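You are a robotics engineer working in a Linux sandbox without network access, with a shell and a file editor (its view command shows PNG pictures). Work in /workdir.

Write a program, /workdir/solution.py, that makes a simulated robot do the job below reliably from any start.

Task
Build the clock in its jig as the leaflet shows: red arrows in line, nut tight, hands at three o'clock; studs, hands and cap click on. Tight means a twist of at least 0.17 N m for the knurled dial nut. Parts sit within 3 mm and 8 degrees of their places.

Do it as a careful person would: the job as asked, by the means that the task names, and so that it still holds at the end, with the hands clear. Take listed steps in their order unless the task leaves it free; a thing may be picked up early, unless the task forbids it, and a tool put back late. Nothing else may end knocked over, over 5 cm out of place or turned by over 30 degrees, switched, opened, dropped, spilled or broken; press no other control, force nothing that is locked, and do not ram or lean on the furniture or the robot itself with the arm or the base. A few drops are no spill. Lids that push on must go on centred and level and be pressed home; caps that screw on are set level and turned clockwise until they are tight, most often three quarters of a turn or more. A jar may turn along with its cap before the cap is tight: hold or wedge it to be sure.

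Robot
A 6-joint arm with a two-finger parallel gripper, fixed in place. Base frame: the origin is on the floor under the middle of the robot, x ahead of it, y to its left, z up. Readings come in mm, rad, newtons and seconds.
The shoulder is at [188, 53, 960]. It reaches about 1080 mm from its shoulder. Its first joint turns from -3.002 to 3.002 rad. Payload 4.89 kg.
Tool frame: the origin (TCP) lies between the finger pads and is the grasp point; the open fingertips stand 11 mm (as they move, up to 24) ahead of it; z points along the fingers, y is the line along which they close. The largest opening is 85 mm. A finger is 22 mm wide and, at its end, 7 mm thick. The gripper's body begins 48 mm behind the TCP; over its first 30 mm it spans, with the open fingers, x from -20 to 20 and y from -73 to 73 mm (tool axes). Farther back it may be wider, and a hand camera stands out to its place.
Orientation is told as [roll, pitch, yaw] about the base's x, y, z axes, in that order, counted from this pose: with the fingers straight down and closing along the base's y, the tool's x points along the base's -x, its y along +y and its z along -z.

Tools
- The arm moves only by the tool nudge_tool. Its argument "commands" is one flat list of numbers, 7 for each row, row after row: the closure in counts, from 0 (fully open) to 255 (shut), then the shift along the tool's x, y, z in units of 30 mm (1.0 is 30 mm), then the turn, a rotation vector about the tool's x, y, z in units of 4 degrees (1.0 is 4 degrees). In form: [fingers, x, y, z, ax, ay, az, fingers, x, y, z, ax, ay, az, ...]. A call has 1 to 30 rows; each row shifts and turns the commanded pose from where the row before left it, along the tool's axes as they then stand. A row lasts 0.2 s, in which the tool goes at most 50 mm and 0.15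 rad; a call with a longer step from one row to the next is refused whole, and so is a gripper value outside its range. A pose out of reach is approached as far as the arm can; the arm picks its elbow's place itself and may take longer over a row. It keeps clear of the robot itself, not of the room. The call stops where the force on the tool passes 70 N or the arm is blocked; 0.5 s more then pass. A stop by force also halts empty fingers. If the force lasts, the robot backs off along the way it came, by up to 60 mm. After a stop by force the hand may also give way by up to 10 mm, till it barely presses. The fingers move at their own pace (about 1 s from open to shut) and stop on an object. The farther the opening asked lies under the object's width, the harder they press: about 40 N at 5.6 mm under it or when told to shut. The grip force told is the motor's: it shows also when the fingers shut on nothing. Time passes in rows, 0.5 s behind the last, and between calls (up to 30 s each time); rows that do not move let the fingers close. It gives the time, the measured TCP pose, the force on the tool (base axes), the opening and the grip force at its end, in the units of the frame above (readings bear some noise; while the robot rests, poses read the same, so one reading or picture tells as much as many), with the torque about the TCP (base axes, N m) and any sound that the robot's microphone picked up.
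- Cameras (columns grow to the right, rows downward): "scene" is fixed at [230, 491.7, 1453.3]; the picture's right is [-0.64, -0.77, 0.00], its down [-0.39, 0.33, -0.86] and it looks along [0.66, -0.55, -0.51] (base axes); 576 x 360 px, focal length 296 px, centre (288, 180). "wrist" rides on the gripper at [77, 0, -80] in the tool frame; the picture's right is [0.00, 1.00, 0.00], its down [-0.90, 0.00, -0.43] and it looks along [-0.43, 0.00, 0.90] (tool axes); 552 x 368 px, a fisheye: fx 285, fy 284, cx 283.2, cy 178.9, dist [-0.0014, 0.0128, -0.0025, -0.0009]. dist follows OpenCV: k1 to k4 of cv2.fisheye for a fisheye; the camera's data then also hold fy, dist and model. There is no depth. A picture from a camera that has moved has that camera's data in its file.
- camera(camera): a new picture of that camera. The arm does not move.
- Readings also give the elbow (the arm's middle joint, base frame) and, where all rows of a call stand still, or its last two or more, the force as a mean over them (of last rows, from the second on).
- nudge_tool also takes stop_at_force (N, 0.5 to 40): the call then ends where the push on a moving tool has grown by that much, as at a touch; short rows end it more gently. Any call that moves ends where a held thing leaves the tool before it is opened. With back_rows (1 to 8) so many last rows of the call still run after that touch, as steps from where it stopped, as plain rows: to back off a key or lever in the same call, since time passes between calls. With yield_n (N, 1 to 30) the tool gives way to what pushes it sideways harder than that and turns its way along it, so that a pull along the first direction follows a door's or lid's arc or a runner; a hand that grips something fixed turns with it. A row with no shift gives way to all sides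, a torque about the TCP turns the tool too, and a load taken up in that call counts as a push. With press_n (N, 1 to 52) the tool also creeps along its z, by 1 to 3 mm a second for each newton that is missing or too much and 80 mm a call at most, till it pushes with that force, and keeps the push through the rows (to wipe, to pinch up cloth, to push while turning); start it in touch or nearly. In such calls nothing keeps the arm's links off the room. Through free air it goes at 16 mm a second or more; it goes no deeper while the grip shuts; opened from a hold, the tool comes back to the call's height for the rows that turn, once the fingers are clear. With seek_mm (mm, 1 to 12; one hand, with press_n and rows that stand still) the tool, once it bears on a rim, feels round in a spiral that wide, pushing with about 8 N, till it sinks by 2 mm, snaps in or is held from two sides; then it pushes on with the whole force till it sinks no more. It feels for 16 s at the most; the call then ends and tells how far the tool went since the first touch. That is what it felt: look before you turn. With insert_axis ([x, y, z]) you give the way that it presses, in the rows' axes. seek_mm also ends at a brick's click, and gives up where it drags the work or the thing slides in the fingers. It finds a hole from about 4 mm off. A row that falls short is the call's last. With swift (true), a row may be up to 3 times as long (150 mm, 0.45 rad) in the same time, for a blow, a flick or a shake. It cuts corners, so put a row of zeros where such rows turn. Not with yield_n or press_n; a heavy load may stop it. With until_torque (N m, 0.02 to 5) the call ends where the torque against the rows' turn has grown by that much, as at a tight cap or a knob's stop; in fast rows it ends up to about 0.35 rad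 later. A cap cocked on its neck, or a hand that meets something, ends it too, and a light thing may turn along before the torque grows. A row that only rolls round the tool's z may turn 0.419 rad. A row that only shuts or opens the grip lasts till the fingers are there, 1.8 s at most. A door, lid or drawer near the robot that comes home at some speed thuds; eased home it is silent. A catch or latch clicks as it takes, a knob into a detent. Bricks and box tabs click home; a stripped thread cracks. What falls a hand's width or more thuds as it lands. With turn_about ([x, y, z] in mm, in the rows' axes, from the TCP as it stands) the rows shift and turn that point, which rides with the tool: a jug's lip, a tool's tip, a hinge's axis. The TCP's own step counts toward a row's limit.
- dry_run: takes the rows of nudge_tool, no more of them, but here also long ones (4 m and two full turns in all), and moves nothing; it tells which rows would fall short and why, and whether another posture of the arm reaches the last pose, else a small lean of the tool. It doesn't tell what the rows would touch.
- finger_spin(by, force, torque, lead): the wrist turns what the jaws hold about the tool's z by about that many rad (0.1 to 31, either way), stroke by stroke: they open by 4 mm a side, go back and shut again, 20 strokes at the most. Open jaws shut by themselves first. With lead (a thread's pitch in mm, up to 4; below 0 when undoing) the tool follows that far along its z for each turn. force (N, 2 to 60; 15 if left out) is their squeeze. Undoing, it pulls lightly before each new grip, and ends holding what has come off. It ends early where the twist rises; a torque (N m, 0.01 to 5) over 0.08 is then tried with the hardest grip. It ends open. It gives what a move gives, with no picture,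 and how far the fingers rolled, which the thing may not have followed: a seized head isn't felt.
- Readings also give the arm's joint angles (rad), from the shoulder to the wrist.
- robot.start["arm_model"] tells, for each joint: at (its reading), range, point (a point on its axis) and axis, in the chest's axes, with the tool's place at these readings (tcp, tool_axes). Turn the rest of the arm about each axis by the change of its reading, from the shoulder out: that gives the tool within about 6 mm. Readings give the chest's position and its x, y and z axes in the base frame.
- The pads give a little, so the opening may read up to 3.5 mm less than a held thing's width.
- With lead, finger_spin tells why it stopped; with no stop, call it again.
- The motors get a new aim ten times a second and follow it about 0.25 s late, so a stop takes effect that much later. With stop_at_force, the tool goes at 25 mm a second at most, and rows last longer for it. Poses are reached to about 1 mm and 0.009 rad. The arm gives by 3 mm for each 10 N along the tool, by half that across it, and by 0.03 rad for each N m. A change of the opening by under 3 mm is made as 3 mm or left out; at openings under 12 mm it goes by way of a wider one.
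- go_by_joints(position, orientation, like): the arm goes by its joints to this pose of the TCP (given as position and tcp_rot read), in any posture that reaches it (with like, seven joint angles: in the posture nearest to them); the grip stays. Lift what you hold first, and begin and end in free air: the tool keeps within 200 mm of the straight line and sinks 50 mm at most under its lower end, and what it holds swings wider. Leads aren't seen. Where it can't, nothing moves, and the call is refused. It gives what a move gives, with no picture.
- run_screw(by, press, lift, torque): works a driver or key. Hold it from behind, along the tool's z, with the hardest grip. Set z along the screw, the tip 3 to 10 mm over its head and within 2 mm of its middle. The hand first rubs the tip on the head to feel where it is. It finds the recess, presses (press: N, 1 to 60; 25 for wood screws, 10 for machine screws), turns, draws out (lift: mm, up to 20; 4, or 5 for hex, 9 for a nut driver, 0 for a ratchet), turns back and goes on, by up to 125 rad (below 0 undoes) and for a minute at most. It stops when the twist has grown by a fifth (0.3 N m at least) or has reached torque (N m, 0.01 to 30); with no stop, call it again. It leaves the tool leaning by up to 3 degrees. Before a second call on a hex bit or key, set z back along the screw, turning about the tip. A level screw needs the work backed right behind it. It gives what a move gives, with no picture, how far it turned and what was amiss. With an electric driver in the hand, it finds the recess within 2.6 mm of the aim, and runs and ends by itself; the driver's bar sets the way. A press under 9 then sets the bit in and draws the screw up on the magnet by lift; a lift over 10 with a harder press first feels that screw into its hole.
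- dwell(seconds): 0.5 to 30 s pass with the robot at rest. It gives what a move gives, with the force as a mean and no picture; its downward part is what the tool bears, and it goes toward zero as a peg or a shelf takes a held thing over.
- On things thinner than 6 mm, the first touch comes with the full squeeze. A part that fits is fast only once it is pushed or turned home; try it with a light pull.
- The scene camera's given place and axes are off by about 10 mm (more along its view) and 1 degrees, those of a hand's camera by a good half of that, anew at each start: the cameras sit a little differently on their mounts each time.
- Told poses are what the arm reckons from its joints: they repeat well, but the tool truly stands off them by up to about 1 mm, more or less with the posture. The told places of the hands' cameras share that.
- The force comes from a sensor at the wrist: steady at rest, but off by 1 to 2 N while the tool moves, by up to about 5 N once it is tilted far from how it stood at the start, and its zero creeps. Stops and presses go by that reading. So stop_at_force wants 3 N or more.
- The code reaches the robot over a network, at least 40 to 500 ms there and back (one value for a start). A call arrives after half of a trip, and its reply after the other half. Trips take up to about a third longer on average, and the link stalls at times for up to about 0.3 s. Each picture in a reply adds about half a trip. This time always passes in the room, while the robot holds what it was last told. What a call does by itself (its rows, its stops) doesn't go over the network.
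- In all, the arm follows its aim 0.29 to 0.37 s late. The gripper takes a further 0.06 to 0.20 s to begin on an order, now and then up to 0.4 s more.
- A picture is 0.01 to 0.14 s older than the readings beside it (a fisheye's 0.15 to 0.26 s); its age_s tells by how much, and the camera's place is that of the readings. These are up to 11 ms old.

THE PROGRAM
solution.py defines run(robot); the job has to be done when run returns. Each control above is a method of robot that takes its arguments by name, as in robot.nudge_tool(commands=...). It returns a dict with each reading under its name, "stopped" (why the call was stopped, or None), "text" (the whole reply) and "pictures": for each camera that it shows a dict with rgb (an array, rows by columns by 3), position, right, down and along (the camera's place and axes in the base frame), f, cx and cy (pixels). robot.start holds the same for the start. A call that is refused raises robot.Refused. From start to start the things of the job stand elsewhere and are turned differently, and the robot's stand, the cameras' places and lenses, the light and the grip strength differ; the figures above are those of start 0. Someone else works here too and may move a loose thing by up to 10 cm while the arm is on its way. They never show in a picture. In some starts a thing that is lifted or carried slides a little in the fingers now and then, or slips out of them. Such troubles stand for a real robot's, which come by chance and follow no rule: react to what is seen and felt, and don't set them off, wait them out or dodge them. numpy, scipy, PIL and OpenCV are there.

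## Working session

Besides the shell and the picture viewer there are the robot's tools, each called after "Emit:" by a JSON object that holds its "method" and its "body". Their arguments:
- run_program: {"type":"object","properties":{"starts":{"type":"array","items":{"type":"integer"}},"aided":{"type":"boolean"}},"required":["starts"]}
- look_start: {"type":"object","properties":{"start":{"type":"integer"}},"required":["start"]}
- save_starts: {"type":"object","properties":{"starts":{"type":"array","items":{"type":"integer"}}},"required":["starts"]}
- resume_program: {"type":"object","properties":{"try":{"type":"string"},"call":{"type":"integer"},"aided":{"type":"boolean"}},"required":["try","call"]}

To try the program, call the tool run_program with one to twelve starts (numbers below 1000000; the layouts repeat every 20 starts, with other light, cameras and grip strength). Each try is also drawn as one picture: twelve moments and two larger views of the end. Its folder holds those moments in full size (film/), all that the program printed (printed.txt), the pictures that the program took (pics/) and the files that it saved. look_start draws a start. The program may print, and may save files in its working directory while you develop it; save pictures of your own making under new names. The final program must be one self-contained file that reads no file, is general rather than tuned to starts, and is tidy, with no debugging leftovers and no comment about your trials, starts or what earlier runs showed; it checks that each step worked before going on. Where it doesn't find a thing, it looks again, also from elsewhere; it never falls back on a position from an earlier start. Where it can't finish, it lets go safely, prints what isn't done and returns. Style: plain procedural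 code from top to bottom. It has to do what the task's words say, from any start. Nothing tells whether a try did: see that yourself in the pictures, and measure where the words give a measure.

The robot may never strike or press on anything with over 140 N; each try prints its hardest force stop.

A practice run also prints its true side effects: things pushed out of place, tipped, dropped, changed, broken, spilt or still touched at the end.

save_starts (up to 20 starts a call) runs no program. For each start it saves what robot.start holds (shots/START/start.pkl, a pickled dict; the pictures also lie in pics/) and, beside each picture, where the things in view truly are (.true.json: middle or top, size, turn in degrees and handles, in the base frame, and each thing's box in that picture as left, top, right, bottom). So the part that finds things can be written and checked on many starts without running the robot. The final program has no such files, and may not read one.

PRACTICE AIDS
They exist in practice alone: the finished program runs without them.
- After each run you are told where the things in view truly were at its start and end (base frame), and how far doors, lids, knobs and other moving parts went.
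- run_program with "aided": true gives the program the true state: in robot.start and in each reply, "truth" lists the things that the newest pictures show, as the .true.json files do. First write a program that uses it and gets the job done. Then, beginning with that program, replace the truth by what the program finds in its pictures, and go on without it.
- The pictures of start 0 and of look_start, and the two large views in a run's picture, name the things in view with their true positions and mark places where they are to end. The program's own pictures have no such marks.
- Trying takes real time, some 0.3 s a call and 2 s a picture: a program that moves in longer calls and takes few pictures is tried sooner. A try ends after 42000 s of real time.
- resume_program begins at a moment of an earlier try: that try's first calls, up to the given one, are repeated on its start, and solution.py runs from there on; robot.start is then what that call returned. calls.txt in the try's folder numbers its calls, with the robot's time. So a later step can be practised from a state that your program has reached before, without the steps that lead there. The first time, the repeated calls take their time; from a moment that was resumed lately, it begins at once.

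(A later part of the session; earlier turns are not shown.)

View /workdir/runs/047_start383/film.png

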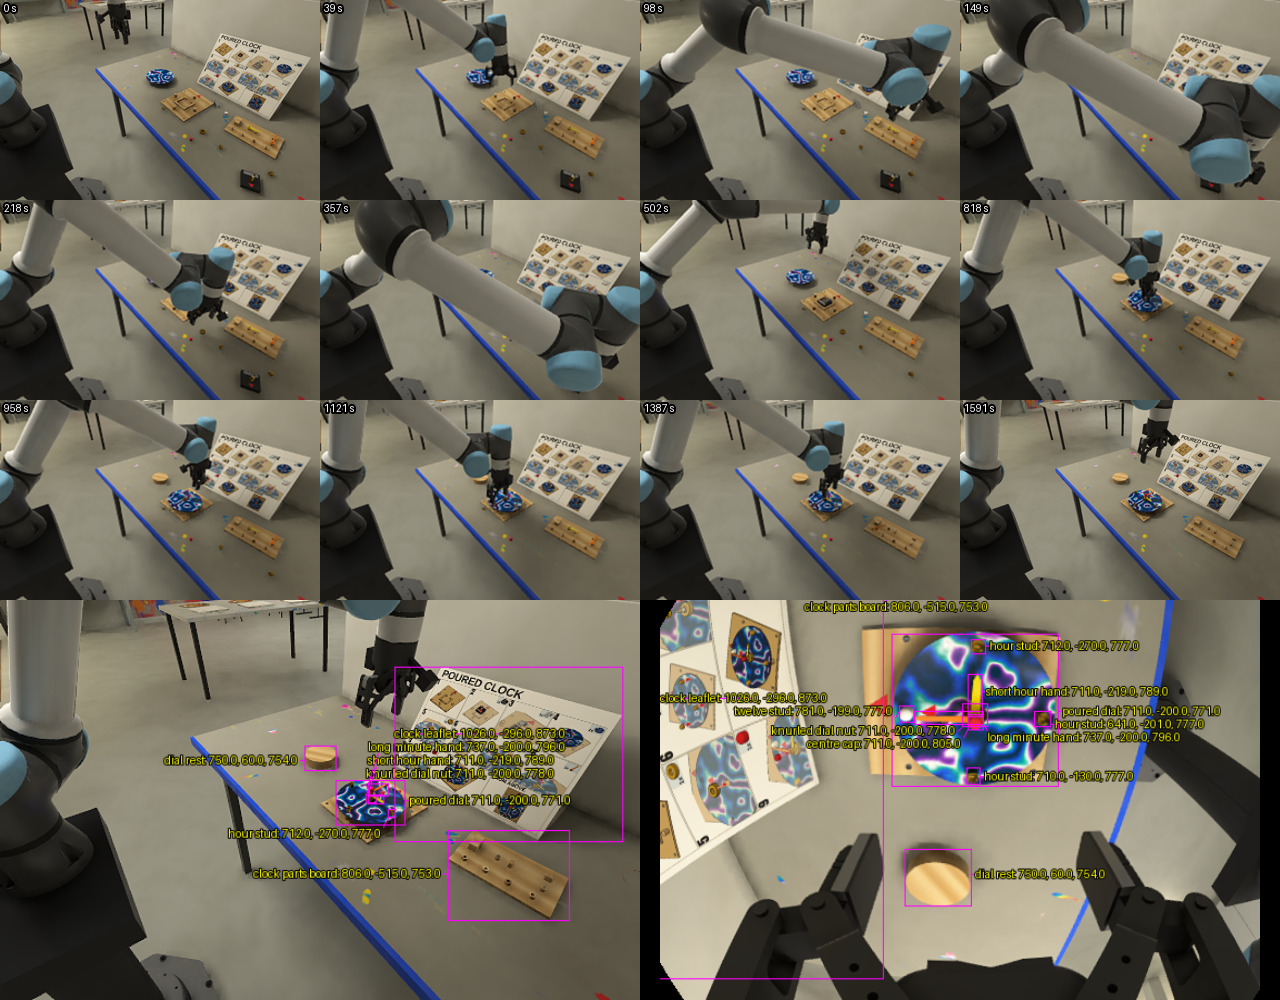

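```bash
cd /workdir && cmp solution.py good_046.py && echo "identical to tested file" ; python3 -m py_compile solution.py && echo compiles; wc -l solution.py; grep -nE "open\(|pickle|np\.load|imread|imwrite|truth" solution.py; ls runs | tail -22
```

```text
identical to tested file
compiles
2236 solution.py
044_start358
045_start358
046_start360
046_start361
046_start366
046_start367
046_start371
046_start372
046_start373
046_start374
046_start376
046_start378
047_start382
047_start383
047_start384
047_start385
047_start388
047_start389
047_start390
047_start395
047_start397
047_start399
```

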